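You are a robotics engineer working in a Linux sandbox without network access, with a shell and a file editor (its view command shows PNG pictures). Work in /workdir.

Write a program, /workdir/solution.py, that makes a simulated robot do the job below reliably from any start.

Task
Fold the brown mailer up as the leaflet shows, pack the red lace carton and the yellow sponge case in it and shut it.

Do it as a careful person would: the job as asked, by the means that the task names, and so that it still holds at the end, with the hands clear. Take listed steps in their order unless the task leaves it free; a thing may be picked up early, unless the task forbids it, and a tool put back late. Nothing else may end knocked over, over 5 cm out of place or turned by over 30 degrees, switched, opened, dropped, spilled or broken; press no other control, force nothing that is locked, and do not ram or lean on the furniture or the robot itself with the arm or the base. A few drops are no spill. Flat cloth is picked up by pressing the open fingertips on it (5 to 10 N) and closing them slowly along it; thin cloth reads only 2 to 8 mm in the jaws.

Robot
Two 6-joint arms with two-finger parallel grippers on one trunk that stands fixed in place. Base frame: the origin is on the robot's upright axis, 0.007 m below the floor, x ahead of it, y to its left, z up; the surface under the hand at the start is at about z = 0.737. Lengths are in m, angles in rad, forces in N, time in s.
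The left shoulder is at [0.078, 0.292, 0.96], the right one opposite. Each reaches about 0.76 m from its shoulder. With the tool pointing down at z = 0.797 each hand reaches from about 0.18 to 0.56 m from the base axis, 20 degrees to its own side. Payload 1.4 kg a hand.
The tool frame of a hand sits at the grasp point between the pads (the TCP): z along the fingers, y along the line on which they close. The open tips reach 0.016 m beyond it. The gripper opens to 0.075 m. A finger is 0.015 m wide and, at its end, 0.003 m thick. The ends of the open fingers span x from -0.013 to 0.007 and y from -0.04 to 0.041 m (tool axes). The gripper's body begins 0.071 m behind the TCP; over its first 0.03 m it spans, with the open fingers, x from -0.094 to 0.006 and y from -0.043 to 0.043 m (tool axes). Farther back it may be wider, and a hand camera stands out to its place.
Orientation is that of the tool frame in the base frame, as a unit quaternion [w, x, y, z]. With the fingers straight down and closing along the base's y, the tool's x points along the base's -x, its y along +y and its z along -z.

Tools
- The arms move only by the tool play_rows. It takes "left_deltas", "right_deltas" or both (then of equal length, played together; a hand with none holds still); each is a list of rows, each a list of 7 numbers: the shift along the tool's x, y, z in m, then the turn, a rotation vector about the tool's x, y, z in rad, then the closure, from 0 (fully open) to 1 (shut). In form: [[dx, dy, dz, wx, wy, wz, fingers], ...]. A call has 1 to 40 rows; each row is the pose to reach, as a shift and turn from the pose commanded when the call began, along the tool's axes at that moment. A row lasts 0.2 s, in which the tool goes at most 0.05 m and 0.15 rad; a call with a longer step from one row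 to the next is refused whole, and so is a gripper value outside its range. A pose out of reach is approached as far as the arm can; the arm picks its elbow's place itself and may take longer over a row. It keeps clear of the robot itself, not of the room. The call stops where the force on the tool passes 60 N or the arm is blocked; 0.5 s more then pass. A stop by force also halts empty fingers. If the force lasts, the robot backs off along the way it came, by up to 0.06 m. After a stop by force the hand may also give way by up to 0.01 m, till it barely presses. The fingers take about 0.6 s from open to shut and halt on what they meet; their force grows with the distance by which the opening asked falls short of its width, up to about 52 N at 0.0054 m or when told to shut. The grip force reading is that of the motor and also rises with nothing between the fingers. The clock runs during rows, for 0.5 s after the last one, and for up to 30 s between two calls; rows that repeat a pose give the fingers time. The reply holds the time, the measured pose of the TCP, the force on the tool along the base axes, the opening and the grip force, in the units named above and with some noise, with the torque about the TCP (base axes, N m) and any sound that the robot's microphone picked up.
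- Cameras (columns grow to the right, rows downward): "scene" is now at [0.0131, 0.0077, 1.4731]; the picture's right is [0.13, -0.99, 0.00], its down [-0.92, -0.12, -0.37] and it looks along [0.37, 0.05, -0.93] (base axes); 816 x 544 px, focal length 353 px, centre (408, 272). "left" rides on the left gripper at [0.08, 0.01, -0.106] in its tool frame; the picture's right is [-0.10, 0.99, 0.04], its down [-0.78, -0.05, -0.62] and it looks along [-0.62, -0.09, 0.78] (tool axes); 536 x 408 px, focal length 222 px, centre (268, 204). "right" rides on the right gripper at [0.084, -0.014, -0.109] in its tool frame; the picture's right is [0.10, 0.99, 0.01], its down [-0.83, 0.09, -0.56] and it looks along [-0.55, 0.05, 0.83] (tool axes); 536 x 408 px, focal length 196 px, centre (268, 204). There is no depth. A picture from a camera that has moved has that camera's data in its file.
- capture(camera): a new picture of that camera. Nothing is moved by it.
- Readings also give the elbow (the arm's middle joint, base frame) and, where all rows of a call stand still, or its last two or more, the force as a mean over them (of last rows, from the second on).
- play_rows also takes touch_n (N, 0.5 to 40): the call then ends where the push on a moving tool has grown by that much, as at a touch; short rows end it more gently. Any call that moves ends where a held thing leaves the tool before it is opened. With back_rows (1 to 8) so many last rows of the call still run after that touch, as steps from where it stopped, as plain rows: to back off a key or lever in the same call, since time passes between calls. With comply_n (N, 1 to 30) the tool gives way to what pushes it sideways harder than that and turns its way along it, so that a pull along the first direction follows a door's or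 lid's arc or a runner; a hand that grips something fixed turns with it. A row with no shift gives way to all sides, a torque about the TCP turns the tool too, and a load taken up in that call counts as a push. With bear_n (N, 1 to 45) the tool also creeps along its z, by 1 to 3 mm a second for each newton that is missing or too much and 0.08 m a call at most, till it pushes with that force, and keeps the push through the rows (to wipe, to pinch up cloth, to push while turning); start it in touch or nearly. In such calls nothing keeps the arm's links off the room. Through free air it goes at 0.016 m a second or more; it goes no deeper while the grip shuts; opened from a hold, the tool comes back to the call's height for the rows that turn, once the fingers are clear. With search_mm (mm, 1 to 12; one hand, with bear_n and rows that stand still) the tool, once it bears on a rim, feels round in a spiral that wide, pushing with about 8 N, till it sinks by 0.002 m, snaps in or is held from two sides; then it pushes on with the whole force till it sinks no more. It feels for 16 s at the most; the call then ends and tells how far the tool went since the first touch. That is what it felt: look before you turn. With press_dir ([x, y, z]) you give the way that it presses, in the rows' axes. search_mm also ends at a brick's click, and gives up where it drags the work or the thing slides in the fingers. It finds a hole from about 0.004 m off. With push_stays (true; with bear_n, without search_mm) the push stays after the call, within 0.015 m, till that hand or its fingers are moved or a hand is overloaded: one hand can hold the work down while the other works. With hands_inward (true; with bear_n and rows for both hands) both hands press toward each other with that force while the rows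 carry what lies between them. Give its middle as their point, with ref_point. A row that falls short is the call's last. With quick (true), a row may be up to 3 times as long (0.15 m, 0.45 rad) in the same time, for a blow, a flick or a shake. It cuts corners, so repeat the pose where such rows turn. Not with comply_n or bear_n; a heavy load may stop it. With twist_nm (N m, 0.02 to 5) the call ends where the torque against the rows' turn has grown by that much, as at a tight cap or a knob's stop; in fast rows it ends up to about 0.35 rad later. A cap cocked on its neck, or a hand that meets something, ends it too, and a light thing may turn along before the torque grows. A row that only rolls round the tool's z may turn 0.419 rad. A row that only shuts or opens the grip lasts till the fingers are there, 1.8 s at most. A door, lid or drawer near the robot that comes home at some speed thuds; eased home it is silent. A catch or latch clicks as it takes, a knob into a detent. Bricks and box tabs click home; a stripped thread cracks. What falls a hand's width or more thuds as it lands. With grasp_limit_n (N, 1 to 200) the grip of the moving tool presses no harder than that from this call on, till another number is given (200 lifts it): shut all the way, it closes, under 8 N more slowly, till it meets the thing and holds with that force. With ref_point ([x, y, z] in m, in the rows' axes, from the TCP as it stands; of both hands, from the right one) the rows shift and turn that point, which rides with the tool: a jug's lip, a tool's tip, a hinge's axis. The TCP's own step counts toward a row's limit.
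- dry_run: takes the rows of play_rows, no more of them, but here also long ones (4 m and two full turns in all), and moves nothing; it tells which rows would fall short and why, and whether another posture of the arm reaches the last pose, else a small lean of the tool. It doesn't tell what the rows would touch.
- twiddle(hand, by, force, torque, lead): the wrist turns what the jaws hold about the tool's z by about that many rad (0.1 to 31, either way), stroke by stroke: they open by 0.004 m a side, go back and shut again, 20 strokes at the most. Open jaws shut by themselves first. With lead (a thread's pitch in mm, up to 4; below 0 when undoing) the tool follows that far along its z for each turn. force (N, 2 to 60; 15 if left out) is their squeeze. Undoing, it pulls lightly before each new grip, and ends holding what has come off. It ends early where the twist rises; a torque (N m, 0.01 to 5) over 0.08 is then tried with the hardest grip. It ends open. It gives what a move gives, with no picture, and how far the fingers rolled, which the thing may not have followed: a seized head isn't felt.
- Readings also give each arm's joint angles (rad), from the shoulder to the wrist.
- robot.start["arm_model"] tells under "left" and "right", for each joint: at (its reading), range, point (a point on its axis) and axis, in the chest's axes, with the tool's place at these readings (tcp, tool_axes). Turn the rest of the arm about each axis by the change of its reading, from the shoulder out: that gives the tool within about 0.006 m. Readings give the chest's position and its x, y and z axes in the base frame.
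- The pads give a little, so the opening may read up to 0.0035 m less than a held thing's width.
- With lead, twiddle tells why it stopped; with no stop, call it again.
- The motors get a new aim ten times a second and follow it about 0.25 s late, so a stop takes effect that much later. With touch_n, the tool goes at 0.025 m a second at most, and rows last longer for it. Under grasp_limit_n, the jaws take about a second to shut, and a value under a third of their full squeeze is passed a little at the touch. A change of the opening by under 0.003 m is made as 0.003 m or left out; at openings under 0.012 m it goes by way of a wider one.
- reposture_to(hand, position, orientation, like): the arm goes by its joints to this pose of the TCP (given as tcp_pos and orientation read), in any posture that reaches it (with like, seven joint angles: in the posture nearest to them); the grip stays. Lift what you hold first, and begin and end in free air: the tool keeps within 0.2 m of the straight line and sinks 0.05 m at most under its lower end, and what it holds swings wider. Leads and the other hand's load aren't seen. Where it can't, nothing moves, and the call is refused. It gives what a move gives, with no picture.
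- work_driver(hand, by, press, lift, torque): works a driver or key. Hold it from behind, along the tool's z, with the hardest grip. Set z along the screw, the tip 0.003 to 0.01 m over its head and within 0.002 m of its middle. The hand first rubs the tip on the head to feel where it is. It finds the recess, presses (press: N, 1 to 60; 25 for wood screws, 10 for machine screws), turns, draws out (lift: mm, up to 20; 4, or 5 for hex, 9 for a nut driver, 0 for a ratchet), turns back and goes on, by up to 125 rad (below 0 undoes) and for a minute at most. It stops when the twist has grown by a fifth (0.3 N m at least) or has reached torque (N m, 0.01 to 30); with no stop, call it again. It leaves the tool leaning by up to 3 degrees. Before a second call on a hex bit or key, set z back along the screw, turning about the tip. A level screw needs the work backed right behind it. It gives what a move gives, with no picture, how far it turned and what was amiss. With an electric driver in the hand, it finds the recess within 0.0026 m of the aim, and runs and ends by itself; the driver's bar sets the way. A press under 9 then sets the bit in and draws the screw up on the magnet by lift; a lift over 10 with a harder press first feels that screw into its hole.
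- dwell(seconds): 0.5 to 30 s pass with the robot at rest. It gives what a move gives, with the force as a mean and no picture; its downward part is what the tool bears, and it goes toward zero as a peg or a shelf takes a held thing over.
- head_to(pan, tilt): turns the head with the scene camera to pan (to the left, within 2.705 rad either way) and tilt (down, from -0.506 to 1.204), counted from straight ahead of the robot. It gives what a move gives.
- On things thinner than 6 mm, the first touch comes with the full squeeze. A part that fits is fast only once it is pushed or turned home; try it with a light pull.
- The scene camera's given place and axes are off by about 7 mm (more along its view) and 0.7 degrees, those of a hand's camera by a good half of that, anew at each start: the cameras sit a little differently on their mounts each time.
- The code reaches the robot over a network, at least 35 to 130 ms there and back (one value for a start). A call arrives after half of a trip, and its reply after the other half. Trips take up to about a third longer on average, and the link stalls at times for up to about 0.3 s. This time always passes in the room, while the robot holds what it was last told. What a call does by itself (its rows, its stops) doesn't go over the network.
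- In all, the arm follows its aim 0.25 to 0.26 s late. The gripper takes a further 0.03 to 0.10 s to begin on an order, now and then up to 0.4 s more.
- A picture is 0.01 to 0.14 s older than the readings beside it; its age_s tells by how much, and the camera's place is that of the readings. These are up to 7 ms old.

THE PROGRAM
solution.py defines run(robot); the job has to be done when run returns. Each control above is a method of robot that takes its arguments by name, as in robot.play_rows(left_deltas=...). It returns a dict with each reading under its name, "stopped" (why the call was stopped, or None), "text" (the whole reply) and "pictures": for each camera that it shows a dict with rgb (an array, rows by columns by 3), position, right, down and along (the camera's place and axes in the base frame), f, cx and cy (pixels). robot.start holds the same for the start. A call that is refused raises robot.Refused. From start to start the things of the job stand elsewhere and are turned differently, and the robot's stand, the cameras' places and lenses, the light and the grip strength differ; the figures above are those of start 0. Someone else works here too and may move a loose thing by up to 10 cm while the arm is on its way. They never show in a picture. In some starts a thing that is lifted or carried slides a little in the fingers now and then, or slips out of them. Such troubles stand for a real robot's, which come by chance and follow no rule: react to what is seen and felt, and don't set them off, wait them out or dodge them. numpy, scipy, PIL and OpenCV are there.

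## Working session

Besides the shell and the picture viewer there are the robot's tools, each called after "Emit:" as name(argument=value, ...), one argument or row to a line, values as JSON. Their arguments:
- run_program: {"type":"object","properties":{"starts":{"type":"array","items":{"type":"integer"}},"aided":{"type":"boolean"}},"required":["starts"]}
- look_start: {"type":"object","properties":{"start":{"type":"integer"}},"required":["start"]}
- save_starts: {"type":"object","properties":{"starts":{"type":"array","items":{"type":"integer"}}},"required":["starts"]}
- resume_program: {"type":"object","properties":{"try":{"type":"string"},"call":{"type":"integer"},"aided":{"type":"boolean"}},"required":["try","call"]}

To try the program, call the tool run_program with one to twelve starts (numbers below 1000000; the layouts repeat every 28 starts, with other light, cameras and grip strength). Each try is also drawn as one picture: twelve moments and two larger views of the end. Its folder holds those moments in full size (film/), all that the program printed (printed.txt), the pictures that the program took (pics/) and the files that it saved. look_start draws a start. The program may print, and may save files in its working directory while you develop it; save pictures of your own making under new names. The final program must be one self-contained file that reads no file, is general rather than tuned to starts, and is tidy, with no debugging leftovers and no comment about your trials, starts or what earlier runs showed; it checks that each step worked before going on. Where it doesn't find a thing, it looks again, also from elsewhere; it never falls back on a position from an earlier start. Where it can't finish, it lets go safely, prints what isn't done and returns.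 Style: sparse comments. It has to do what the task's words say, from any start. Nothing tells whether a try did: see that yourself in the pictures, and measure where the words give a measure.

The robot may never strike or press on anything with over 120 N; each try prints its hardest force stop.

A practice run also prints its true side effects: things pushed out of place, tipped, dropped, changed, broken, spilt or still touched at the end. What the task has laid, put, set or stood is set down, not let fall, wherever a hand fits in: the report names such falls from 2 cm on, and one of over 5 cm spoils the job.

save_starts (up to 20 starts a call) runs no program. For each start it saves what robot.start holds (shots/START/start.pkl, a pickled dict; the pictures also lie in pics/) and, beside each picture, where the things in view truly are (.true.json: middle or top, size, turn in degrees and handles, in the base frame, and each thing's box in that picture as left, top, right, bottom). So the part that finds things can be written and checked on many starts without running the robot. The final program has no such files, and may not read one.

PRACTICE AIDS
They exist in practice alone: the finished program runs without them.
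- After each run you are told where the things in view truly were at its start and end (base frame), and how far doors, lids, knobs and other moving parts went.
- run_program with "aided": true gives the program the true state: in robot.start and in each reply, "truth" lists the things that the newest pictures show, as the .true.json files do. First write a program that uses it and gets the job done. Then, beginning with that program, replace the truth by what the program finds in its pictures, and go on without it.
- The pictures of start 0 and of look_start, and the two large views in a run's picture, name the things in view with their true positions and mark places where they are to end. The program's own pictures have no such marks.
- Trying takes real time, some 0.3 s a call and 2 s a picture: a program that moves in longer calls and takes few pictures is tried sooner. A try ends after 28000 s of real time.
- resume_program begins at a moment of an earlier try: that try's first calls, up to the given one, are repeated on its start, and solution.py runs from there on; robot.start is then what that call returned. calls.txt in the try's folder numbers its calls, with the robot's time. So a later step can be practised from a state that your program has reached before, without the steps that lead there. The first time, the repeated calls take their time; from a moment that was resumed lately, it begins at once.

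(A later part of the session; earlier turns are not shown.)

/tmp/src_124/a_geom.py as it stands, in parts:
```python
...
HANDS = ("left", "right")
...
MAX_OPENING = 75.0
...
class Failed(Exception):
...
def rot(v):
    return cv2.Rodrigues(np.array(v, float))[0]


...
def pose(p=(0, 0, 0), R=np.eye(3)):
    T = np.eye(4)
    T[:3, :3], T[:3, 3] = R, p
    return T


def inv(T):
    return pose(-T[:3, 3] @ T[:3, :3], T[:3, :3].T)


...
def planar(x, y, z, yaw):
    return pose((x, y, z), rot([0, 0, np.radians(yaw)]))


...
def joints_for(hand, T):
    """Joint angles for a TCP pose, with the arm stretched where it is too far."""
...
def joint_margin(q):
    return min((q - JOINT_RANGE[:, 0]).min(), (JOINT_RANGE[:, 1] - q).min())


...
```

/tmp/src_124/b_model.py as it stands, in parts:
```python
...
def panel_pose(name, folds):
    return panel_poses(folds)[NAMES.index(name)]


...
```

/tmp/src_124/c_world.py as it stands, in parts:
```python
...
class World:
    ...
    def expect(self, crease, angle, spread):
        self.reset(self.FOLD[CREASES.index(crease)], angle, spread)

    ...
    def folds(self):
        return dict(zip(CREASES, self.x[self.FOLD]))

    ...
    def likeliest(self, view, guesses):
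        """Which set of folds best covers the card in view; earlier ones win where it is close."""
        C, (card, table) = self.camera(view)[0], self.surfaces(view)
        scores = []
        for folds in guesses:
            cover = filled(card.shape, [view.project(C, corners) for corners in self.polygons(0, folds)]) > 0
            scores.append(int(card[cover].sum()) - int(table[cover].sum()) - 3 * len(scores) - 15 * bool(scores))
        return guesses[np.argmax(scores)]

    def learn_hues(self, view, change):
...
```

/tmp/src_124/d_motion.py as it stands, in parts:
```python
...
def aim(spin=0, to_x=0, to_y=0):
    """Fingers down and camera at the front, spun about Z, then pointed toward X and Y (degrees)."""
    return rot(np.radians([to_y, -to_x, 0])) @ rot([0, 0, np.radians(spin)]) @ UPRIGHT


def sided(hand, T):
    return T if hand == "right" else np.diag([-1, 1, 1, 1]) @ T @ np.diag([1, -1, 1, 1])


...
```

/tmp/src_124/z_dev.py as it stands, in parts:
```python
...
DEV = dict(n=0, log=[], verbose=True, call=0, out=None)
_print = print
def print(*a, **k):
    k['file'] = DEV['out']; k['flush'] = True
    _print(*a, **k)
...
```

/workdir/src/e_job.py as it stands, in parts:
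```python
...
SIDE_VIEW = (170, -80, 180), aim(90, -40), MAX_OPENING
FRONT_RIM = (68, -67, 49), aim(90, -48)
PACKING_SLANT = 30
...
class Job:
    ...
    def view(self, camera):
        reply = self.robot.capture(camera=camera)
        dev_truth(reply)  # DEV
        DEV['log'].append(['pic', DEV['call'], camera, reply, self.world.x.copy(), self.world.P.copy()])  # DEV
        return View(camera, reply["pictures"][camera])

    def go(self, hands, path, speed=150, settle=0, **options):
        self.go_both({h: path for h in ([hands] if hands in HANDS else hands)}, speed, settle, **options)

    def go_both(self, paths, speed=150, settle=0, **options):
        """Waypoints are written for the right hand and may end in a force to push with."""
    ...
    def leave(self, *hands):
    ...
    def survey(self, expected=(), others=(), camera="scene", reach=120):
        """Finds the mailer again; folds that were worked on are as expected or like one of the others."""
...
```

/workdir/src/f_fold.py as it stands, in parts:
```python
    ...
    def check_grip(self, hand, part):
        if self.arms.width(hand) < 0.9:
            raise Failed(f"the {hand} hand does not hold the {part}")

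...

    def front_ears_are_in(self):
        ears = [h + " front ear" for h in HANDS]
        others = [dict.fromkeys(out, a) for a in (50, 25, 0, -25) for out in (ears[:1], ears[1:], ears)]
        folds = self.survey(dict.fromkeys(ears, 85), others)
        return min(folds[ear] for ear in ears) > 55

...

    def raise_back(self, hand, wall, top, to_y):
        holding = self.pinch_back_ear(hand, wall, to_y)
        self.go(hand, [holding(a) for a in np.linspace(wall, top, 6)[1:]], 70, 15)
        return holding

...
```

Emit:
run_program(
  starts=[292,298,293,295],
  aided=true,
)

```text
start 292: the program ran to its end; ended at 421 s after 187 calls; force stops 1, the hardest at 62 N; side effects: none; picture: runs/139_start292/film.png
truly, at the start (base frame, m): brown mailer middle [0.397, 0.002, 0.733], turned -72.0 degrees; red lace carton middle [0.347, 0.332, 0.74], turned -83.0 degrees; brown mailer inside top [0.401, 0.003, 0.734], turned -72.0 degrees; yellow sponge case middle [0.35, -0.339, 0.74], turned -41.0 degrees; brown mailer left inner wall middle [0.331, 0.2, 0.733], turned to 0.0 degrees (shut 90.0, open 0.0); brown mailer left wall top middle [0.342, 0.168, 0.733], turned to 0.0 degrees (shut 90.0, open 0.0); brown mailer left outer wall middle [0.353, 0.135, 0.733], turned to 0.0 degrees (shut 90.0, open 0.0); brown mailer left back ear middle [0.446, 0.16, 0.733], turned to 0.0 degrees (shut 90.0, open 0.0); brown mailer right front ear middle [0.348, -0.157, 0.733], turned to -0.0 degrees (shut 90.0, open 0.0); brown mailer left front ear middle [0.263, 0.099, 0.733], turned to -0.0 degrees (shut 90.0, open 0.0); brown mailer front wall middle [0.304, -0.029, 0.733], turned to 0.0 degrees (shut 90.0, open 0.0); brown mailer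 right outer wall middle [0.441, -0.131, 0.733], turned to 0.0 degrees (shut 90.0, open 0.0); brown mailer right wall top middle [0.452, -0.164, 0.733], turned to 0.0 degrees (shut 90.0, open 0.0); brown mailer left lid wing middle [0.545, 0.178, 0.733], turned to 0.0 degrees (shut 90.0, open 0.0); brown mailer right inner wall middle [0.463, -0.197, 0.733], turned to 0.0 degrees (shut 90.0, open 0.0); brown mailer back wall middle [0.49, 0.033, 0.733], turned to -0.0 degrees (shut 90.0, open 0.0)
truly, at the end (base frame, m): brown mailer middle [0.422, -0.051, 0.733], turned -92.0 degrees; red lace carton middle [0.347, 0.332, 0.74], turned -83.0 degrees; brown mailer inside top [0.426, -0.052, 0.734], turned -92.0 degrees; yellow sponge case middle [0.35, -0.339, 0.74], turned -41.0 degrees; brown mailer right inner wall middle [0.417, -0.216, 0.8], turned to 58.0 degrees (shut 90.0, open 0.0); brown mailer right wall top middle [0.417, -0.217, 0.767], turned to 7.5 degrees (shut 90.0, open 0.0); brown mailer left inner wall middle [0.427, 0.158, 0.733], turned to -0.0 degrees (shut 90.0, open 0.0); brown mailer left wall top middle [0.426, 0.123, 0.733], turned to -0.1 degrees (shut 90.0, open 0.0); brown mailer right outer wall middle [0.418, -0.187, 0.749], turned to 30.5 degrees (shut 90.0, open 0.0); brown mailer right front ear middle [0.37, -0.169, 0.769], turned to 61.8 degrees (shut 90.0, open 0.0); brown mailer left front ear middle [0.379, 0.06, 0.77], turned to 80.4 degrees (shut 90.0, open 0.0); brown mailer left outer wall middle [0.425, 0.088, 0.733], turned to 0.1 degrees (shut 90.0, open 0.0); brown mailer left back ear middle [0.497, 0.062, 0.773], turned to 69.9 degrees (shut 90.0, open 0.0); brown mailer right back ear middle [0.49, -0.159, 0.775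], turned to 88.5 degrees (shut 90.0, open 0.0); brown mailer right lid wing middle [0.586, -0.176, 0.814], turned to 0.1 degrees (shut 90.0, open 0.0); brown mailer left lid wing middle [0.592, 0.065, 0.814], turned to 0.0 degrees (shut 90.0, open 0.0)
truly, parts that move: brown mailer left inner wall turns from 90 (shut) to 0 (open) degrees: 0 at the start, 0 to 0 on the way, -0 at the end; brown mailer left wall top turns from 90 (shut) to 0 (open) degrees: 0 at the start, -0.1 to 0 on the way, -0.1 at the end; brown mailer left outer wall turns from 90 (shut) to 0 (open) degrees: 0 at the start, 0 to 6.1 on the way, 0.1 at the end; brown mailer left back ear turns from 90 (shut) to 0 (open) degrees: 0 at the start, 0 to 150.8 on the way, 69.9 at the end; brown mailer right front ear turns from 90 (shut) to 0 (open) degrees: -0 at the start, -55.5 to 108.5 on the way, 61.8 at the end; brown mailer left front ear turns from 90 (shut) to 0 (open) degrees: -0 at the start, -55.5 to 142 on the way, 80.4 at the end; brown mailer front wall turns from 90 (shut) to 0 (open) degrees: 0 at the start, 0 to 154 on the way, 74.6 at the end; brown mailer right outer wall turns from 90 (shut) to 0 (open) degrees: 0 at the start, -0.2 to 93.8 on the way, 30.5 at the end

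start 298: the program ran to its end; ended at 349 s after 164 calls; force stops 0; side effects: none; picture: runs/139_start298/film.png
truly, at the start (base frame, m): brown mailer middle [0.41, -0.029, 0.739], turned -85.0 degrees; red lace carton middle [0.387, 0.351, 0.747], turned -153.0 degrees; brown mailer inside top [0.414, -0.029, 0.741], turned -85.0 degrees; yellow sponge case middle [0.389, -0.376, 0.747], turned 29.0 degrees; brown mailer left front ear middle [0.302, 0.097, 0.739], turned to -0.0 degrees (shut 90.0, open 0.0); brown mailer left outer wall middle [0.398, 0.11, 0.739], turned to 0.0 degrees (shut 90.0, open 0.0); brown mailer left wall top middle [0.395, 0.145, 0.739], turned to 0.0 degrees (shut 90.0, open 0.0); brown mailer right front ear middle [0.325, -0.172, 0.739], turned to -0.0 degrees (shut 90.0, open 0.0); brown mailer left inner wall middle [0.393, 0.179, 0.739], turned to 0.0 degrees (shut 90.0, open 0.0); brown mailer front wall middle [0.312, -0.037, 0.739], turned to 0.0 degrees (shut 90.0, open 0.0); brown mailer right outer wall middle [0.421, -0.169, 0.739], turned to 0.0 degrees (shut 90.0, open 0.0); brown mailer right wall top middle [0.424, -0.204, 0.739], turned to 0.0 degrees (shut 90.0, open 0.0); brown mailer left back ear middle [0.495, 0.113, 0.739], turned to 0.0 degrees (shut 90.0, open 0.0); brown mailer right inner wall middle [0.427, -0.238, 0.739], turned to 0.0 degrees (shut 90.0, open 0.0); brown mailer back wall middle [0.508, -0.021, 0.739], turned to -0.0 degrees (shut 90.0, open 0.0); brown mailer right back ear middle [0.517, -0.156, 0.739], turned to 0.0 degrees (shut 90.0, open 0.0)
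truly, at the end (base frame, m): brown mailer middle [0.344, 0.011, 0.779], turned -109.0 degrees; red lace carton middle [0.387, 0.351, 0.747], turned -153.0 degrees; brown mailer inside top [0.348, 0.01, 0.778], turned -109.0 degrees; yellow sponge case middle [0.389, -0.376, 0.747], turned 29.0 degrees; brown mailer left front ear middle [0.353, 0.151, 0.845], turned to 1.1 degrees (shut 90.0, open 0.0); brown mailer left inner wall middle [0.42, 0.204, 0.79], turned to -0.9 degrees (shut 90.0, open 0.0); brown mailer left wall top middle [0.403, 0.176, 0.78], turned to 20.4 degrees (shut 90.0, open 0.0); brown mailer left outer wall middle [0.39, 0.143, 0.779], turned to 0.0 degrees (shut 90.0, open 0.0); brown mailer right inner wall middle [0.275, -0.186, 0.78], turned to 0.2 degrees (shut 90.0, open 0.0); brown mailer right wall top middle [0.286, -0.154, 0.779], turned to 1.1 degrees (shut 90.0, open 0.0); brown mailer right back ear middle [0.387, -0.118, 0.77], turned to 85.7 degrees (shut 90.0, open 0.0); brown mailer right outer wall middle [0.298, -0.121, 0.779], turned to 0.2 degrees (shut 90.0, open 0.0); brown mailer right front ear middle [0.263, -0.103, 0.845], turned to -0.1 degrees (shut 90.0, open 0.0); brown mailer right lid wing middle [0.477, -0.163, 0.74], turned to 0.2 degrees (shut 90.0, open 0.0); brown mailer left back ear middle [0.458, 0.084, 0.77], turned to 86.2 degrees (shut 90.0, open 0.0); brown mailer front wall middle [0.308, 0.024, 0.846], turned to 83.3 degrees (shut 90.0, open 0.0)
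truly, parts that move: brown mailer left front ear turns from 90 (shut) to 0 (open) degrees: -0 at the start, -27.9 to 9.3 on the way, 1.1 at the end; brown mailer left outer wall turns from 90 (shut) to 0 (open) degrees: 0 at the start, -0.2 to 5 on the way, 0 at the end; brown mailer left wall top turns from 90 (shut) to 0 (open) degrees: 0 at the start, 0 to 20.5 on the way, 20.4 at the end; brown mailer right front ear turns from 90 (shut) to 0 (open) degrees: -0 at the start, -27.9 to 10.1 on the way, -0.1 at the end; brown mailer left inner wall turns from 90 (shut) to 0 (open) degrees: 0 at the start, -0.9 to 8.6 on the way, -0.9 at the end; brown mailer front wall turns from 90 (shut) to 0 (open) degrees: 0 at the start, 0 to 146.8 on the way, 83.3 at the end; brown mailer right outer wall turns from 90 (shut) to 0 (open) degrees: 0 at the start, 0 to 2.2 on the way, 0.2 at the end; brown mailer right wall top turns from 90 (shut) to 0 (open) degrees: 0 at the start, 0 to 2.5 on the way, 1.1 at the end

start 293: the program ran to its end; ended at 451 s after 216 calls; force stops 0; side effects: none; picture: runs/139_start293/film.png
truly, at the start (base frame, m): brown mailer middle [0.386, 0.013, 0.733], turned -95.0 degrees; red lace carton middle [0.41, 0.41, 0.741], turned 165.0 degrees; brown mailer inside top [0.39, 0.013, 0.735], turned -95.0 degrees; yellow sponge case middle [0.406, -0.316, 0.741], turned -24.0 degrees; brown mailer left front ear middle [0.302, 0.156, 0.733], turned to -0.0 degrees (shut 90.0, open 0.0); brown mailer left outer wall middle [0.399, 0.152, 0.733], turned to 0.0 degrees (shut 90.0, open 0.0); brown mailer right front ear middle [0.278, -0.113, 0.733], turned to -0.0 degrees (shut 90.0, open 0.0); brown mailer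 left wall top middle [0.402, 0.187, 0.733], turned to 0.0 degrees (shut 90.0, open 0.0); brown mailer left inner wall middle [0.405, 0.221, 0.733], turned to 0.0 degrees (shut 90.0, open 0.0); brown mailer front wall middle [0.289, 0.022, 0.733], turned to 0.0 degrees (shut 90.0, open 0.0); brown mailer right outer wall middle [0.374, -0.126, 0.733], turned to 0.0 degrees (shut 90.0, open 0.0); brown mailer right wall top middle [0.371, -0.161, 0.733], turned to 0.0 degrees (shut 90.0, open 0.0); brown mailer right inner wall middle [0.368, -0.195, 0.733], turned to 0.0 degrees (shut 90.0, open 0.0); brown mailer left back ear middle [0.495, 0.139, 0.733], turned to 0.0 degrees (shut 90.0, open 0.0); brown mailer back wall middle [0.484, 0.004, 0.733], turned to -0.0 degrees (shut 90.0, open 0.0); brown mailer right back ear middle [0.471, -0.13, 0.733], turned to 0.0 degrees (shut 90.0, open 0.0)
truly, at the end (base frame, m): brown mailer middle [0.329, 0.031, 0.733], turned -84.0 degrees; brown mailer inside top [0.333, 0.031, 0.735], turned -84.0 degrees; yellow sponge case middle [0.406, -0.316, 0.741], turned -24.0 degrees; brown mailer left outer wall middle [0.314, 0.17, 0.734], turned to 0.5 degrees (shut 90.0, open 0.0); brown mailer left back ear middle [0.386, 0.145, 0.776], turned to 86.0 degrees (shut 90.0, open 0.0); brown mailer left wall top middle [0.311, 0.205, 0.734], turned to 0.1 degrees (shut 90.0, open 0.0); brown mailer left inner wall middle [0.307, 0.239, 0.734], turned to 0.0 degrees (shut 90.0, open 0.0); brown mailer right inner wall middle [0.351, -0.174, 0.749], turned to -0.6 degrees (shut 90.0, open 0.0); brown mailer right front ear middle [0.277, -0.11, 0.764], turned to 1.8 degrees (shut 90.0, open 0.0); brown mailer front wall middle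 [0.262, 0.024, 0.765], turned to 87.8 degrees (shut 90.0, open 0.0); brown mailer right wall top middle [0.348, -0.142, 0.735], turned to 24.2 degrees (shut 90.0, open 0.0); brown mailer back wall middle [0.418, 0.041, 0.755], turned to 43.0 degrees (shut 90.0, open 0.0); brown mailer right outer wall middle [0.344, -0.108, 0.733], turned to 0.0 degrees (shut 90.0, open 0.0); brown mailer left lid wing middle [0.477, 0.168, 0.821], turned to 0.0 degrees (shut 90.0, open 0.0); brown mailer right back ear middle [0.408, -0.069, 0.776], turned to 85.2 degrees (shut 90.0, open 0.0); brown mailer lid middle [0.489, 0.048, 0.82], turned to -0.5 degrees (shut 90.0, open 0.0)
truly, parts that move: brown mailer left front ear turns from 90 (shut) to 0 (open) degrees: -0 at the start, -34.9 to 148.7 on the way, 85.3 at the end; brown mailer left outer wall turns from 90 (shut) to 0 (open) degrees: 0 at the start, 0 to 5.5 on the way, 0.5 at the end; brown mailer right front ear turns from 90 (shut) to 0 (open) degrees: -0 at the start, -34.9 to 8.7 on the way, 1.8 at the end; brown mailer left wall top turns from 90 (shut) to 0 (open) degrees: 0 at the start, 0 to 0.1 on the way, 0.1 at the end; brown mailer left inner wall turns from 90 (shut) to 0 (open) degrees: 0 at the start, 0 to 0.1 on the way, 0 at the end; brown mailer front wall turns from 90 (shut) to 0 (open) degrees: 0 at the start, 0 to 148.5 on the way, 87.8 at the end; brown mailer right outer wall turns from 90 (shut) to 0 (open) degrees: 0 at the start, -0.5 to 6 on the way, 0 at the end; brown mailer right wall top turns from 90 (shut) to 0 (open) degrees: 0 at the start, 0 to 25.1 on the way, 24.2 at the end

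start 295: the program ran to its end; ended at 525 s after 235 calls; force stops 1, the hardest at 64 N; side effects: none; picture: runs/139_start295/film.png
truly, at the start (base frame, m): brown mailer middle [0.36, -0.061, 0.74], turned -104.0 degrees; red lace carton middle [0.371, 0.286, 0.747], turned 100.0 degrees; brown mailer inside top [0.364, -0.062, 0.741], turned -104.0 degrees; yellow sponge case middle [0.391, -0.431, 0.747], turned -21.0 degrees; brown mailer left front ear middle [0.297, 0.093, 0.74], turned to -0.0 degrees (shut 90.0, open 0.0); brown mailer left outer wall middle [0.393, 0.075, 0.74], turned to 0.0 degrees (shut 90.0, open 0.0); brown mailer left wall top middle [0.401, 0.109, 0.74], turned to 0.0 degrees (shut 90.0, open 0.0); brown mailer left inner wall middle [0.409, 0.143, 0.74], turned to 0.0 degrees (shut 90.0, open 0.0); brown mailer right inner wall middle [0.311, -0.264, 0.74], turned to 0.0 degrees (shut 90.0, open 0.0); brown mailer right wall top middle [0.319, -0.231, 0.74], turned to 0.0 degrees (shut 90.0, open 0.0); brown mailer right outer wall middle [0.327, -0.197, 0.74], turned to 0.0 degrees (shut 90.0, open 0.0); brown mailer front wall middle [0.265, -0.038, 0.74], turned to 0.0 degrees (shut 90.0, open 0.0); brown mailer right back ear middle [0.422, -0.214, 0.74], turned to 0.0 degrees (shut 90.0, open 0.0); brown mailer left back ear middle [0.486, 0.048, 0.74], turned to 0.0 degrees (shut 90.0, open 0.0); brown mailer right front ear middle [0.234, -0.169, 0.74], turned to -0.0 degrees (shut 90.0, open 0.0); brown mailer back wall middle [0.455, -0.084, 0.74], turned to -0.0 degrees (shut 90.0, open 0.0)
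truly, at the end (base frame, m): brown mailer middle [0.505, -0.179, 0.74], turned -99.0 degrees; red lace carton middle [0.371, 0.286, 0.747], turned 100.0 degrees; brown mailer inside top [0.509, -0.179, 0.741], turned -99.0 degrees; yellow sponge case middle [0.395, -0.429, 0.747], turned -22.0 degrees; brown mailer right lid wing middle [0.531, -0.305, 0.865], turned to 10.1 degrees (shut 90.0, open 0.0); brown mailer right inner wall middle [0.472, -0.385, 0.741], turned to 0.7 degrees (shut 90.0, open 0.0); brown mailer right wall top middle [0.478, -0.352, 0.74], turned to 0.7 degrees (shut 90.0, open 0.0); brown mailer right front ear middle [0.45, -0.285, 0.77], turned to 73.8 degrees (shut 90.0, open 0.0); brown mailer right back ear middle [0.527, -0.299, 0.772], turned to 69.2 degrees (shut 90.0, open 0.0); brown mailer right outer wall middle [0.483, -0.317, 0.74], turned to 0.0 degrees (shut 90.0, open 0.0); brown mailer left wall top middle [0.522, -0.075, 0.803], turned to 88.0 degrees (shut 90.0, open 0.0); brown mailer left outer wall middle [0.522, -0.072, 0.772], turned to 89.6 degrees (shut 90.0, open 0.0); brown mailer left lid wing middle [0.547, -0.087, 0.859], turned to 90.2 degrees (shut 90.0, open 0.0); brown mailer left inner wall middle [0.521, -0.079, 0.772], turned to 91.4 degrees (shut 90.0, open 0.0); brown mailer left back ear middle [0.559, -0.081, 0.772], turned to 89.6 degrees (shut 90.0, open 0.0); brown mailer lid middle [0.554, -0.187, 0.865], turned to 21.0 degrees (shut 90.0, open 0.0)
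truly, parts that move: brown mailer left front ear turns from 90 (shut) to 0 (open) degrees: -0 at the start, -46.6 to 148 on the way, 89.6 at the end; brown mailer left outer wall turns from 90 (shut) to 0 (open) degrees: 0 at the start, -1.7 to 90.4 on the way, 89.6 at the end; brown mailer left wall top turns from 90 (shut) to 0 (open) degrees: 0 at the start, 0 to 95 on the way, 88 at the end; brown mailer left inner wall turns from 90 (shut) to 0 (open) degrees: 0 at the start, -0.3 to 109.9 on the way, 91.4 at the end; brown mailer right inner wall turns from 90 (shut) to 0 (open) degrees: 0 at the start, 0 to 2.6 on the way, 0.7 at the end; brown mailer right wall top turns from 90 (shut) to 0 (open) degrees: 0 at the start, -0.1 to 3.3 on the way, 0.7 at the end; brown mailer right outer wall turns from 90 (shut) to 0 (open) degrees: 0 at the start, -6.7 to 7 on the way, 0 at the end; brown mailer front wall turns from 90 (shut) to 0 (open) degrees: 0 at the start, 0 to 151.5 on the way, 90.5 at the end
```

```bash
cd /workdir && for s in 292 298 293 295; do echo "#### $s"; awk '/^== 7/{on=1} on' runs/139_start$s/log.txt | grep -v '^#\|LEAN' | sed -E 's/ ?\b[LR]?(be|wing|lid|tuck)=-?[0-9]+//g; s/ [LR](outer|top|inner)=-?[0-4]\b//g' | cut -c1-150 | uniq | head -$([ $s = 295 ] && echo 44 || echo 7); done
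```

```text
#### 292
== 7 turn the front ears in after call 119
INJECT 7 7 ['turn_front_ears']
RETRY turn_front_ears injected
  TRUE [0.417, 0.002, 0.733] -85.0 tilt 0 front=74 Lfe=81 Rfe=14
  seen 31 scene 228 of 410 [412.4   0.6 729.4 -84.5] front=67 back=40 Lfe=85 Rfe=84
  MOVED? [32 12  0  3]
  seen 32 scene 237 of 434 [412.7   0.4 729.4 -84.4] front=66 back=40 Lfe=84 Rfe=85
#### 298
== 7 turn the front ears in after call 101
INJECT 7 2 ['turn_front_ears', 'dev_run']
RETRY turn_front_ears injected
  TRUE [0.369, -0.009, 0.739] -88.0 tilt 0 Lfe=2 Rfe=2
  seen 28 scene 342 of 404 [374.3 -14.6 736.1 -88.2] front=70 back=38 Lfe=84 Rfe=84
== 8 lock one side wall after call 109
  TRUE [0.369, -0.009, 0.739] -88.0 tilt 0 Lfe=2 Rfe=2
#### 293
== 7 turn the front ears in after call 101
INJECT 7 4 ['turn_front_ears']
RETRY turn_front_ears injected
  TRUE [0.384, -0.002, 0.733] -90.0 tilt 0 Lfe=85 Rfe=2
  seen 26 scene 314 of 388 [384.3   1.  733.5 -89.5] front=77 back=38 Lfe=85 Rfe=85
== 8 lock one side wall after call 111
  TRUE [0.384, -0.002, 0.733] -90.0 tilt 0 Lfe=85 Rfe=2
#### 295
== 7 turn the front ears in after call 101
INJECT 7 5 ['turn_front_ears']
RETRY turn_front_ears injected
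  TRUE [0.388, -0.042, 0.74] -87.0 tilt 0 Lfe=75 Rfe=32
  seen 26 scene 350 of 403 [383.8 -39.9 737.8 -86.5] front=69 back=39 Lfe=85 Rfe=84
== 8 lock one side wall after call 112
  TRUE [0.388, -0.042, 0.74] -87.0 tilt 0 Lfe=75 Rfe=32
  seen 27 scene 373 of 427 [383.8 -39.7 737.8 -86.6] front=69 back=38 Lfe=84 Rfe=82
  TRUE [0.388, -0.042, 0.74] -87.0 tilt 0 Lfe=75 Rfe=32
  seen 28 scene 370 of 429 [383.8 -39.5 737.7 -86.7] front=69 back=38 Lfe=84 Rfe=81
  TRUE [0.389, -0.041, 0.741] -86.0 tilt 1 front=87 back=85 Lfe=75 Rfe=32
  seen 29 scene 319 of 409 [384.8 -39.3 737.7 -86. ] front=69 back=87 Lfe=83 Rfe=81
INJECT 8 10 ['roll_side', 'first_side']
RETRY first_side injected
  TRUE [0.375, -0.086, 0.74] -84.0 tilt 0 front=86 Lfe=85 Louter=8 Ltop=9 Rfe=32
  MOVED? [-12 -44   0   0]
  seen 30 scene 312 of 404 [371.1 -83.  737.7 -84.2] front=70 back=40 Lfe=83 Rfe=80
  seen 31 scene 313 of 392 [371.1 -82.4 737.7 -84.3] front=70 back=40 Lfe=83 Rfe=80
  TRUE [0.375, -0.086, 0.74] -84.0 tilt 0 front=86 Lfe=85 Louter=8 Ltop=9 Rfe=32
  seen 32 scene 330 of 407 [370.5 -83.2 737.6 -84. ] front=70 back=40 Lfe=83 Louter=5 Ltop=9 Linner=9 Rfe=79
  TRUE [0.375, -0.086, 0.74] -84.0 tilt 0 front=86 Lfe=85 Louter=8 Ltop=9 Rfe=32
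  seen 33 scene 349 of 414 [370.5 -83.8 737.6 -83.8] front=70 back=40 Lfe=84 Louter=7 Ltop=7 Linner=7 Rfe=78
  TRUE [0.356, -0.089, 0.744] -81.0 tilt 2 front=86 back=84 Ltop=9 Rfe=32
  MOVED? [-24  -4   0   3]
  seen 34 scene 309 of 401 [350.9 -87.3 737.6 -80.5] front=72 back=85 Lfe=82 Louter=8 Ltop=6 Linner=6 Rfe=76
  seen 35 scene 308 of 401 [351.  -87.2 737.6 -80.6] front=72 back=85 Lfe=83 Louter=7 Ltop=6 Linner=7 Rfe=77
  MOVED? [-12  -4   0   6]
  seen 36 scene 307 of 401 [350.9 -87.2 737.6 -80.6] front=72 back=85 Lfe=83 Louter=8 Ltop=6 Linner=7 Rfe=77
RETRY first_side the left side's tabs did not click
  TRUE [0.351, -0.087, 0.74] -91.0 tilt 0 Lfe=81 Ltop=8 Rfe=31
  MOVED? [-4  0  0 -9]
  seen 37 scene 317 of 400 [345.9 -85.7 737.6 -90.8] front=72 back=41 Lfe=83 Louter=7 Ltop=5 Linner=6 Rfe=75
  MOVED? [ 0  4  0 -9]
  seen 38 scene 340 of 424 [346.1 -85.6 737.6 -90.9] front=71 back=41 Lfe=81 Louter=7 Ltop=5 Linner=6 Rfe=75
  seen 39 scene 317 of 400 [345.9 -85.7 737.6 -90.8] front=72 back=42 Lfe=83 Louter=7 Ltop=5 Linner=6 Rfe=75
  TRUE [0.351, -0.087, 0.74] -91.0 tilt 0 Lfe=81 Ltop=8 Rfe=31
  seen 40 scene 318 of 400 [346.  -85.8 737.6 -90.8] front=71 back=41 Lfe=82 Louter=9 Rfe=73
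  TRUE [0.351, -0.087, 0.74] -91.0 tilt 0 Lfe=81 Ltop=8 Rfe=31
  seen 41 scene 341 of 424 [346.2 -85.5 737.6 -90.9] front=71 back=42 Lfe=82 Louter=7 Rfe=72
  TRUE [0.35, -0.088, 0.74] -89.0 tilt 0 front=90 back=87 Ltop=8 Rfe=31
  seen 42 scene 248 of 383 [344.9 -86.7 737.6 -88.4] front=72 back=88 Lfe=81 Louter=6 Rfe=71
== 9 lock the other side wall after call 182
  TRUE [0.369, -0.099, 0.74] -100.0 tilt 0 Louter=90 Ltop=91 Linner=88 Rfe=31
  MOVED? [ 28 -12   0 -12]
```

```bash
cd /workdir && python3 - <<'E'
p='/workdir/src/f_fold.py'; s=open(p).read()
def rep(a,b):
    global s
    assert s.count(a)==1,(s.count(a),a); s=s.replace(a,b)
a=s.index('    def front_ears_are_in'); b=s.index('    def raise_back')
s=s[:a]+'''    def front_ears_out(self):
        """The angles of those that are not turned in. Seen from behind, they stand against the table."""
        self.survey()
        self.go(HANDS, [EAR_VIEW], settle=1)
        angles = {}
        for hand in HANDS:
            ear = hand + " front ear"
            guesses = [{ear: a, "front": wall} for a in (85, 30, 0, -25) for wall in (87, 75)]
            angles[hand] = self.world.likeliest(self.view(hand), guesses)[ear]
            print('EARS', hand, angles[hand], np.array(self.world.dev) - self.world.dev[0])  # DEV
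        self.leave(*HANDS)
        return {hand: angle for hand, angle in angles.items() if angle < 55}

    def turn_front_ears(self):
        def holding(angle, opening=0, above=0):
            T = panel_pose("right front ear", {"front": 87, "right front ear": angle})
            T = T @ pose((140, -103 - above, 1.5), rot([np.pi / 2, 0, 0]) @ aim(-90, -8))
            return T[:3, 3], T[:3, :3], opening

        out = self.front_ears_out() if self.failures else {h: self.world.folds[h + " front ear"] for h in HANDS}
        if not out:
            return
        start = {h: max(angle, 10) for h, angle in out.items()}
        self.go_both({h: [holding(a, 60, 70), holding(a, 60)] for h, a in start.items()}, 120)
        self.go_both({h: [holding(a)] for h, a in start.items()}, settle=2)
        for hand in out:
            self.check_grip(hand, "front ear")
            self.world.expect(hand + " front ear", 85, 6)
        for hand in out:
            self.go(hand, [holding(a) for a in np.linspace(start[hand], 149, 11)[1:]], 60, 20)
            self.go(hand, [holding(a) for a in (125, 100, 74)], 100)
        self.go(list(out), [holding(90), holding(86, 40), holding(85, 40, 70)], 100)
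        self.leave(*HANDS)
        if self.front_ears_out():
            raise Failed("the front ears did not stay turned in")

'''+s[b:]
open(p,'w').write(s)
p='/workdir/src/e_job.py'; s=open(p).read()
rep('FRONT_RIM =','EAR_VIEW = (171, 50, 85), aim(110), MAX_OPENING\nFRONT_RIM ='); open(p,'w').write(s)
p='/workdir/src/c_world.py'; s=open(p).read()
rep('        return guesses[np.argmax(scores)]\n','        self.dev = scores  # DEV\n        return guesses[np.argmax(scores)]\n'); open(p,'w').write(s)
E
dev/build.sh x_tmp.py && python3 - <<'E'
import sys; sys.path.insert(0,'/workdir')
import numpy as np, solution as S
for spin in (90,100,110,120):
  worst=[]
  for x in (325,385,425):
    for y in (-105,-50,0,50,105):
      for t in (-100,-90,-80):
        for h in S.HANDS:
            T=S.planar(x,y,732,t)@S.sided(h,S.pose(S.EAR_VIEW[0],S.aim(spin)))@S.inv(S.TIP)
            worst.append((round(float(S.joint_margin(S.joints_for(h,T))),2),x,y,t,h[0]))
  S._print(spin,sum(w[0]<0.08 for w in worst),len(worst),sorted(worst)[:6:2])
E
```

```text
90 2 90 [(-0.12, 425, -105, -100, 'l'), (0.28, 425, -105, -90, 'l'), (0.31, 425, -50, -100, 'l')]
100 0 90 [(0.13, 425, -105, -100, 'l'), (0.32, 425, -105, -90, 'l'), (0.32, 425, 105, -100, 'l')]
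110 0 90 [(0.14, 425, -105, -80, 'r'), (0.15, 385, -105, -80, 'r'), (0.19, 325, -105, -80, 'r')]
120 6 90 [(-0.05, 425, -105, -80, 'r'), (-0.03, 385, -105, -80, 'r'), (0.01, 325, -105, -80, 'r')]
```

Emit:
run_program(
  starts=[292,298,293,295],
  aided=true,
)

```text
start 292: the program ran to its end; ended at 488 s after 210 calls; force stops 2, the hardest at 80 N; side effects: none; picture: runs/140_start292/film.png
truly, at the start (base frame, m): brown mailer middle [0.397, 0.002, 0.733], turned -72.0 degrees; red lace carton middle [0.347, 0.332, 0.74], turned -83.0 degrees; brown mailer inside top [0.401, 0.003, 0.734], turned -72.0 degrees; yellow sponge case middle [0.35, -0.339, 0.74], turned -41.0 degrees; brown mailer left inner wall middle [0.331, 0.2, 0.733], turned to 0.0 degrees (shut 90.0, open 0.0); brown mailer left wall top middle [0.342, 0.168, 0.733], turned to 0.0 degrees (shut 90.0, open 0.0); brown mailer left outer wall middle [0.353, 0.135, 0.733], turned to 0.0 degrees (shut 90.0, open 0.0); brown mailer left back ear middle [0.446, 0.16, 0.733], turned to 0.0 degrees (shut 90.0, open 0.0); brown mailer right front ear middle [0.348, -0.157, 0.733], turned to -0.0 degrees (shut 90.0, open 0.0); brown mailer left front ear middle [0.263, 0.099, 0.733], turned to -0.0 degrees (shut 90.0, open 0.0); brown mailer front wall middle [0.304, -0.029, 0.733], turned to 0.0 degrees (shut 90.0, open 0.0); brown mailer right outer wall middle [0.441, -0.131, 0.733], turned to 0.0 degrees (shut 90.0, open 0.0); brown mailer right wall top middle [0.452, -0.164, 0.733], turned to 0.0 degrees (shut 90.0, open 0.0); brown mailer left lid wing middle [0.545, 0.178, 0.733], turned to 0.0 degrees (shut 90.0, open 0.0); brown mailer right inner wall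 middle [0.463, -0.197, 0.733], turned to 0.0 degrees (shut 90.0, open 0.0); brown mailer back wall middle [0.49, 0.033, 0.733], turned to -0.0 degrees (shut 90.0, open 0.0)
truly, at the end (base frame, m): brown mailer middle [0.386, 0.014, 0.733], turned -87.0 degrees; red lace carton middle [0.347, 0.332, 0.74], turned -83.0 degrees; brown mailer inside top [0.389, 0.014, 0.734], turned -87.0 degrees; yellow sponge case middle [0.35, -0.339, 0.74], turned -41.0 degrees; brown mailer right inner wall middle [0.397, -0.19, 0.752], turned to 2.7 degrees (shut 90.0, open 0.0); brown mailer left lid wing middle [0.453, 0.139, 0.862], turned to 0.0 degrees (shut 90.0, open 0.0); brown mailer right wall top middle [0.395, -0.16, 0.734], turned to 27.6 degrees (shut 90.0, open 0.0); brown mailer left wall top middle [0.379, 0.119, 0.796], turned to 84.3 degrees (shut 90.0, open 0.0); brown mailer right front ear middle [0.353, -0.104, 0.764], turned to 68.8 degrees (shut 90.0, open 0.0); brown mailer right lid wing middle [0.467, -0.102, 0.862], turned to 0.1 degrees (shut 90.0, open 0.0); brown mailer right outer wall middle [0.393, -0.126, 0.733], turned to 0.1 degrees (shut 90.0, open 0.0); brown mailer left outer wall middle [0.379, 0.123, 0.764], turned to 89.6 degrees (shut 90.0, open 0.0); brown mailer left inner wall middle [0.38, 0.115, 0.765], turned to 95.0 degrees (shut 90.0, open 0.0); brown mailer right back ear middle [0.43, -0.092, 0.765], turned to 82.7 degrees (shut 90.0, open 0.0); brown mailer left back ear middle [0.418, 0.121, 0.765], turned to 89.6 degrees (shut 90.0, open 0.0); brown mailer left front ear middle [0.342, 0.117, 0.764], turned to 89.6 degrees (shut 90.0, open 0.0)
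truly, parts that move: brown mailer left inner wall turns from 90 (shut) to 0 (open) degrees: 0 at the start, 0 to 111.4 on the way, 95 at the end; brown mailer left wall top turns from 90 (shut) to 0 (open) degrees: 0 at the start, 0 to 99 on the way, 84.3 at the end; brown mailer left outer wall turns from 90 (shut) to 0 (open) degrees: 0 at the start, 0 to 90.4 on the way, 89.6 at the end; brown mailer left back ear turns from 90 (shut) to 0 (open) degrees: 0 at the start, 0 to 152.1 on the way, 89.6 at the end; brown mailer right front ear turns from 90 (shut) to 0 (open) degrees: -0 at the start, -51.4 to 149.1 on the way, 68.8 at the end; brown mailer left front ear turns from 90 (shut) to 0 (open) degrees: -0 at the start, -51.4 to 151.3 on the way, 89.6 at the end; brown mailer front wall turns from 90 (shut) to 0 (open) degrees: 0 at the start, 0 to 152.8 on the way, 88.3 at the end; brown mailer right outer wall turns from 90 (shut) to 0 (open) degrees: 0 at the start, -0.2 to 5.9 on the way, 0.1 at the end

start 298: the program ran to its end; ended at 353 s after 169 calls; force stops 0; side effects: none; picture: runs/140_start298/film.png
truly, at the start (base frame, m): brown mailer middle [0.41, -0.029, 0.739], turned -85.0 degrees; red lace carton middle [0.387, 0.351, 0.747], turned -153.0 degrees; brown mailer inside top [0.414, -0.029, 0.741], turned -85.0 degrees; yellow sponge case middle [0.389, -0.376, 0.747], turned 29.0 degrees; brown mailer left front ear middle [0.302, 0.097, 0.739], turned to -0.0 degrees (shut 90.0, open 0.0); brown mailer left outer wall middle [0.398, 0.11, 0.739], turned to 0.0 degrees (shut 90.0, open 0.0); brown mailer left wall top middle [0.395, 0.145, 0.739], turned to 0.0 degrees (shut 90.0, open 0.0); brown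 mailer right front ear middle [0.325, -0.172, 0.739], turned to -0.0 degrees (shut 90.0, open 0.0); brown mailer left inner wall middle [0.393, 0.179, 0.739], turned to 0.0 degrees (shut 90.0, open 0.0); brown mailer front wall middle [0.312, -0.037, 0.739], turned to 0.0 degrees (shut 90.0, open 0.0); brown mailer right outer wall middle [0.421, -0.169, 0.739], turned to 0.0 degrees (shut 90.0, open 0.0); brown mailer right wall top middle [0.424, -0.204, 0.739], turned to 0.0 degrees (shut 90.0, open 0.0); brown mailer left back ear middle [0.495, 0.113, 0.739], turned to 0.0 degrees (shut 90.0, open 0.0); brown mailer right inner wall middle [0.427, -0.238, 0.739], turned to 0.0 degrees (shut 90.0, open 0.0); brown mailer back wall middle [0.508, -0.021, 0.739], turned to -0.0 degrees (shut 90.0, open 0.0); brown mailer right back ear middle [0.517, -0.156, 0.739], turned to 0.0 degrees (shut 90.0, open 0.0)
truly, at the end (base frame, m): brown mailer middle [0.441, -0.067, 0.777], turned -66.0 degrees; red lace carton middle [0.387, 0.351, 0.747], turned -153.0 degrees; yellow sponge case middle [0.389, -0.376, 0.747], turned 29.0 degrees; brown mailer right front ear middle [0.46, -0.206, 0.84], turned to 2.2 degrees (shut 90.0, open 0.0); brown mailer right outer wall middle [0.498, -0.195, 0.777], turned to 0.0 degrees (shut 90.0, open 0.0); brown mailer right wall top middle [0.513, -0.226, 0.778], turned to 23.5 degrees (shut 90.0, open 0.0); brown mailer right inner wall middle [0.532, -0.252, 0.789], turned to -0.7 degrees (shut 90.0, open 0.0); brown mailer left inner wall middle [0.357, 0.125, 0.778], turned to 0.2 degrees (shut 90.0, open 0.0); brown mailer front wall middle [0.405, -0.083, 0.841], turned to 85.4 degrees (shut 90.0, open 0.0); brown mailer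 left wall top middle [0.371, 0.093, 0.777], turned to 1.1 degrees (shut 90.0, open 0.0); brown mailer left back ear middle [0.475, 0.065, 0.771], turned to 86.3 degrees (shut 90.0, open 0.0); brown mailer left outer wall middle [0.385, 0.061, 0.777], turned to 0.4 degrees (shut 90.0, open 0.0); brown mailer right back ear middle [0.561, -0.13, 0.771], turned to 86.0 degrees (shut 90.0, open 0.0); brown mailer left front ear middle [0.35, 0.04, 0.84], turned to 0.3 degrees (shut 90.0, open 0.0); brown mailer left lid wing middle [0.561, 0.118, 0.745], turned to 0.0 degrees (shut 90.0, open 0.0); brown mailer back wall middle [0.521, -0.032, 0.741], turned to 36.5 degrees (shut 90.0, open 0.0)
truly, parts that move: brown mailer left front ear turns from 90 (shut) to 0 (open) degrees: -0 at the start, -33.6 to 9.9 on the way, 0.3 at the end; brown mailer left outer wall turns from 90 (shut) to 0 (open) degrees: 0 at the start, 0 to 4.9 on the way, 0.4 at the end; brown mailer left wall top turns from 90 (shut) to 0 (open) degrees: 0 at the start, 0 to 2.9 on the way, 1.1 at the end; brown mailer right front ear turns from 90 (shut) to 0 (open) degrees: -0 at the start, -33.6 to 9.7 on the way, 2.2 at the end; brown mailer left inner wall turns from 90 (shut) to 0 (open) degrees: 0 at the start, 0 to 0.2 on the way, 0.2 at the end; brown mailer front wall turns from 90 (shut) to 0 (open) degrees: 0 at the start, 0 to 148.3 on the way, 85.4 at the end; brown mailer right outer wall turns from 90 (shut) to 0 (open) degrees: 0 at the start, 0 to 2.2 on the way, 0 at the end; brown mailer right wall top turns from 90 (shut) to 0 (open) degrees: 0 at the start, 0 to 23.5 on the way, 23.5 at the end

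start 293: the program ran to its end; ended at 423 s after 205 calls; force stops 0; side effects: mailer left front ear is still touched; picture: runs/140_start293/film.png
truly, at the start (base frame, m): brown mailer middle [0.386, 0.013, 0.733], turned -95.0 degrees; red lace carton middle [0.41, 0.41, 0.741], turned 165.0 degrees; brown mailer inside top [0.39, 0.013, 0.735], turned -95.0 degrees; yellow sponge case middle [0.406, -0.316, 0.741], turned -24.0 degrees; brown mailer left front ear middle [0.302, 0.156, 0.733], turned to -0.0 degrees (shut 90.0, open 0.0); brown mailer left outer wall middle [0.399, 0.152, 0.733], turned to 0.0 degrees (shut 90.0, open 0.0); brown mailer right front ear middle [0.278, -0.113, 0.733], turned to -0.0 degrees (shut 90.0, open 0.0); brown mailer left wall top middle [0.402, 0.187, 0.733], turned to 0.0 degrees (shut 90.0, open 0.0); brown mailer left inner wall middle [0.405, 0.221, 0.733], turned to 0.0 degrees (shut 90.0, open 0.0); brown mailer front wall middle [0.289, 0.022, 0.733], turned to 0.0 degrees (shut 90.0, open 0.0); brown mailer right outer wall middle [0.374, -0.126, 0.733], turned to 0.0 degrees (shut 90.0, open 0.0); brown mailer right wall top middle [0.371, -0.161, 0.733], turned to 0.0 degrees (shut 90.0, open 0.0); brown mailer right inner wall middle [0.368, -0.195, 0.733], turned to 0.0 degrees (shut 90.0, open 0.0); brown mailer left back ear middle [0.495, 0.139, 0.733], turned to 0.0 degrees (shut 90.0, open 0.0); brown mailer back wall middle [0.484, 0.004, 0.733], turned to -0.0 degrees (shut 90.0, open 0.0); brown mailer right back ear middle [0.471, -0.13, 0.733], turned to 0.0 degrees (shut 90.0, open 0.0)
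truly, at the end (base frame, m): brown mailer middle [0.287, 0.125, 0.83], turned -86.0 degrees; red lace carton middle [0.41, 0.41, 0.741], turned 165.0 degrees; yellow sponge case middle [0.406, -0.316, 0.741], turned -24.0 degrees; brown mailer left front ear middle [0.285, 0.223, 0.89], turned to 94.9 degrees (shut 90.0, open 0.0); brown mailer left back ear middle [0.351, 0.238, 0.807], turned to 86.2 degrees (shut 90.0, open 0.0); brown mailer left outer wall middle [0.277, 0.264, 0.839], turned to 0.2 degrees (shut 90.0, open 0.0); brown mailer left wall top middle [0.275, 0.299, 0.841], turned to 0.0 degrees (shut 90.0, open 0.0); brown mailer left inner wall middle [0.273, 0.333, 0.844], turned to 0.0 degrees (shut 90.0, open 0.0); brown mailer front wall middle [0.273, 0.118, 0.906], turned to 80.8 degrees (shut 90.0, open 0.0); brown mailer right inner wall middle [0.314, -0.081, 0.824], turned to 1.2 degrees (shut 90.0, open 0.0); brown mailer back wall middle [0.356, 0.133, 0.77], turned to 47.1 degrees (shut 90.0, open 0.0); brown mailer left lid wing middle [0.444, 0.261, 0.764], turned to 0.3 degrees (shut 90.0, open 0.0); brown mailer right wall top middle [0.301, -0.049, 0.819], turned to 20.1 degrees (shut 90.0, open 0.0); brown mailer lid middle [0.451, 0.141, 0.756], turned to 0.1 degrees (shut 90.0, open 0.0); brown mailer right outer wall middle [0.297, -0.015, 0.82], turned to 0.4 degrees (shut 90.0, open 0.0); brown mailer right front ear middle [0.282, -0.016, 0.896], turned to 1.2 degrees (shut 90.0, open 0.0)
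truly, parts that move: brown mailer left front ear turns from 90 (shut) to 0 (open) degrees: -0 at the start, -40.8 to 148.8 on the way, 94.9 at the end; brown mailer left outer wall turns from 90 (shut) to 0 (open) degrees: 0 at the start, 0 to 5.3 on the way, 0.2 at the end; brown mailer right front ear turns from 90 (shut) to 0 (open) degrees: -0 at the start, -40.8 to 8.9 on the way, 1.2 at the end; brown mailer left wall top turns from 90 (shut) to 0 (open) degrees: 0 at the start, 0 to 0 on the way, 0 at the end; brown mailer left inner wall turns from 90 (shut) to 0 (open) degrees: 0 at the start, 0 to 0 on the way, 0 at the end; brown mailer front wall turns from 90 (shut) to 0 (open) degrees: 0 at the start, 0 to 149.9 on the way, 80.8 at the end; brown mailer right outer wall turns from 90 (shut) to 0 (open) degrees: 0 at the start, -0.2 to 5.9 on the way, 0.4 at the end; brown mailer right wall top turns from 90 (shut) to 0 (open) degrees: 0 at the start, 0 to 24.3 on the way, 20.1 at the end

start 295: the program ran to its end; ended at 523 s after 233 calls; force stops 0; side effects: none; picture: runs/140_start295/film.png
truly, at the start (base frame, m): brown mailer middle [0.36, -0.061, 0.74], turned -104.0 degrees; red lace carton middle [0.371, 0.286, 0.747], turned 100.0 degrees; brown mailer inside top [0.364, -0.062, 0.741], turned -104.0 degrees; yellow sponge case middle [0.391, -0.431, 0.747], turned -21.0 degrees; brown mailer left front ear middle [0.297, 0.093, 0.74], turned to -0.0 degrees (shut 90.0, open 0.0); brown mailer left outer wall middle [0.393, 0.075, 0.74], turned to 0.0 degrees (shut 90.0, open 0.0); brown mailer left wall top middle [0.401, 0.109, 0.74], turned to 0.0 degrees (shut 90.0, open 0.0); brown mailer left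 inner wall middle [0.409, 0.143, 0.74], turned to 0.0 degrees (shut 90.0, open 0.0); brown mailer right inner wall middle [0.311, -0.264, 0.74], turned to 0.0 degrees (shut 90.0, open 0.0); brown mailer right wall top middle [0.319, -0.231, 0.74], turned to 0.0 degrees (shut 90.0, open 0.0); brown mailer right outer wall middle [0.327, -0.197, 0.74], turned to 0.0 degrees (shut 90.0, open 0.0); brown mailer front wall middle [0.265, -0.038, 0.74], turned to 0.0 degrees (shut 90.0, open 0.0); brown mailer right back ear middle [0.422, -0.214, 0.74], turned to 0.0 degrees (shut 90.0, open 0.0); brown mailer left back ear middle [0.486, 0.048, 0.74], turned to 0.0 degrees (shut 90.0, open 0.0); brown mailer right front ear middle [0.234, -0.169, 0.74], turned to -0.0 degrees (shut 90.0, open 0.0); brown mailer back wall middle [0.455, -0.084, 0.74], turned to -0.0 degrees (shut 90.0, open 0.0)
truly, at the end (base frame, m): brown mailer middle [0.36, -0.084, 0.74], turned -84.0 degrees; red lace carton middle [0.371, 0.286, 0.747], turned 100.0 degrees; brown mailer inside top [0.364, -0.084, 0.741], turned -84.0 degrees; yellow sponge case middle [0.391, -0.431, 0.747], turned -21.0 degrees; brown mailer left lid wing middle [0.418, 0.043, 0.869], turned to -0.3 degrees (shut 90.0, open 0.0); brown mailer right inner wall middle [0.38, -0.289, 0.755], turned to -0.4 degrees (shut 90.0, open 0.0); brown mailer left wall top middle [0.35, 0.021, 0.803], turned to 88.8 degrees (shut 90.0, open 0.0); brown mailer right front ear middle [0.321, -0.219, 0.771], turned to 31.4 degrees (shut 90.0, open 0.0); brown mailer right wall top middle [0.377, -0.258, 0.741], turned to 24.1 degrees (shut 90.0, open 0.0); brown mailer right lid wing middle [0.442, -0.197, 0.869], turned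 to 0.0 degrees (shut 90.0, open 0.0); brown mailer left outer wall middle [0.349, 0.024, 0.772], turned to 89.6 degrees (shut 90.0, open 0.0); brown mailer left inner wall middle [0.35, 0.017, 0.772], turned to 90.6 degrees (shut 90.0, open 0.0); brown mailer left back ear middle [0.387, 0.024, 0.771], turned to 89.6 degrees (shut 90.0, open 0.0); brown mailer left front ear middle [0.312, 0.017, 0.771], turned to 89.6 degrees (shut 90.0, open 0.0); brown mailer right outer wall middle [0.374, -0.224, 0.74], turned to -0.0 degrees (shut 90.0, open 0.0); brown mailer right back ear middle [0.408, -0.187, 0.771], turned to 85.3 degrees (shut 90.0, open 0.0)
truly, parts that move: brown mailer left front ear turns from 90 (shut) to 0 (open) degrees: -0 at the start, -44.1 to 148.1 on the way, 89.6 at the end; brown mailer left outer wall turns from 90 (shut) to 0 (open) degrees: 0 at the start, -0.2 to 90.6 on the way, 89.6 at the end; brown mailer left wall top turns from 90 (shut) to 0 (open) degrees: 0 at the start, 0 to 92.9 on the way, 88.8 at the end; brown mailer left inner wall turns from 90 (shut) to 0 (open) degrees: 0 at the start, 0 to 109 on the way, 90.6 at the end; brown mailer right inner wall turns from 90 (shut) to 0 (open) degrees: 0 at the start, -1 to 8.4 on the way, -0.4 at the end; brown mailer right wall top turns from 90 (shut) to 0 (open) degrees: 0 at the start, 0 to 26.6 on the way, 24.1 at the end; brown mailer right outer wall turns from 90 (shut) to 0 (open) degrees: 0 at the start, -0.5 to 5.2 on the way, -0 at the end; brown mailer front wall turns from 90 (shut) to 0 (open) degrees: 0 at the start, 0 to 150.8 on the way, 88.2 at the end
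```

```bash
cd /workdir && cat > dev/inj <<'E'
#!/bin/bash
for d in /workdir/runs/$1_*; do echo "#### ${d##*/}"; grep -E '^(INJECT|RETRY|EARS|GAVE|DONE|Traceback)' $d/log.txt | grep -v injected | cut -c1-130; done
E
chmod +x dev/inj; dev/inj 140
```

```text
#### 140_start292
INJECT 7 7 ['turn_front_ears']
EARS left 85 [    0  -151   -21  -172  -523  -853  -746 -1023]
EARS right 85 [    0  -200   -21  -235  -716 -1185 -1022 -1430]
INJECT 8 22 ['bear', 'click_tabs', 'roll_side', 'first_side']
RETRY second_side the right side's tabs did not click
INJECT 9 21 ['roll_side', 'second_side']
RETRY second_side a move fell short: stopped in row 8 (right hand): the force on the tool passed its limit at 74 N (the readings a
RETRY second_side a move fell short: stopped in row 8 (right hand): the force on the tool passed its limit at 80 N (the readings a
GAVE UP
#### 140_start293
INJECT 7 4 ['turn_front_ears']
EARS left 85 [   0  -37  -21  -45 -593 -823 -706 -847]
EARS right 85 [   0  -18  -21  -24  -48 -229 -330 -388]
INJECT 8 11 ['roll_side', 'first_side']
RETRY first_side the right side's tabs did not click
RETRY first_side a move fell short: out of reach
RETRY let_go a move fell short: out of reach
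RETRY leave a move fell short: out of reach
RETRY let_go a move fell short: out of reach
RETRY leave a move fell short: out of reach
RETRY let_go a move fell short: out of reach
RETRY leave a move fell short: out of reach
RETRY first_side a move fell short: out of reach
RETRY let_go a move fell short: out of reach
RETRY leave a move fell short: out of reach
RETRY let_go a move fell short: out of reach
RETRY leave a move fell short: out of reach
RETRY let_go a move fell short: out of reach
GAVE UP
#### 140_start295
INJECT 7 5 ['turn_front_ears']
EARS left 85 [   0 -185  -21 -191 -317 -623 -447 -733]
EARS right 85 [    0  -212   -21  -280  -627 -1043  -830 -1222]
INJECT 8 10 ['roll_side', 'first_side']
RETRY second_side the right side's tabs did not click
INJECT 9 13 ['release', 'let_go', 'back_off']
RETRY second_side the right side's tabs did not click
RETRY second_side the right side's tabs did not click
RETRY second_side the right side's tabs did not click
GAVE UP
#### 140_start298
INJECT 7 2 ['turn_front_ears', 'dev_run']
EARS left 85 [   0 -234  -21 -240  -42 -434 -395 -718]
EARS right 85 [   0  -90  -21  -96  -54 -352 -467 -692]
RETRY first_side the right side's tabs did not click
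RETRY first_side the left hand does not hold the back ear
INJECT 8 23 ['release', 'let_go', 'back_off']
RETRY first_side the left hand does not hold the back ear
RETRY first_side the left hand does not hold the back ear
GAVE UP
```

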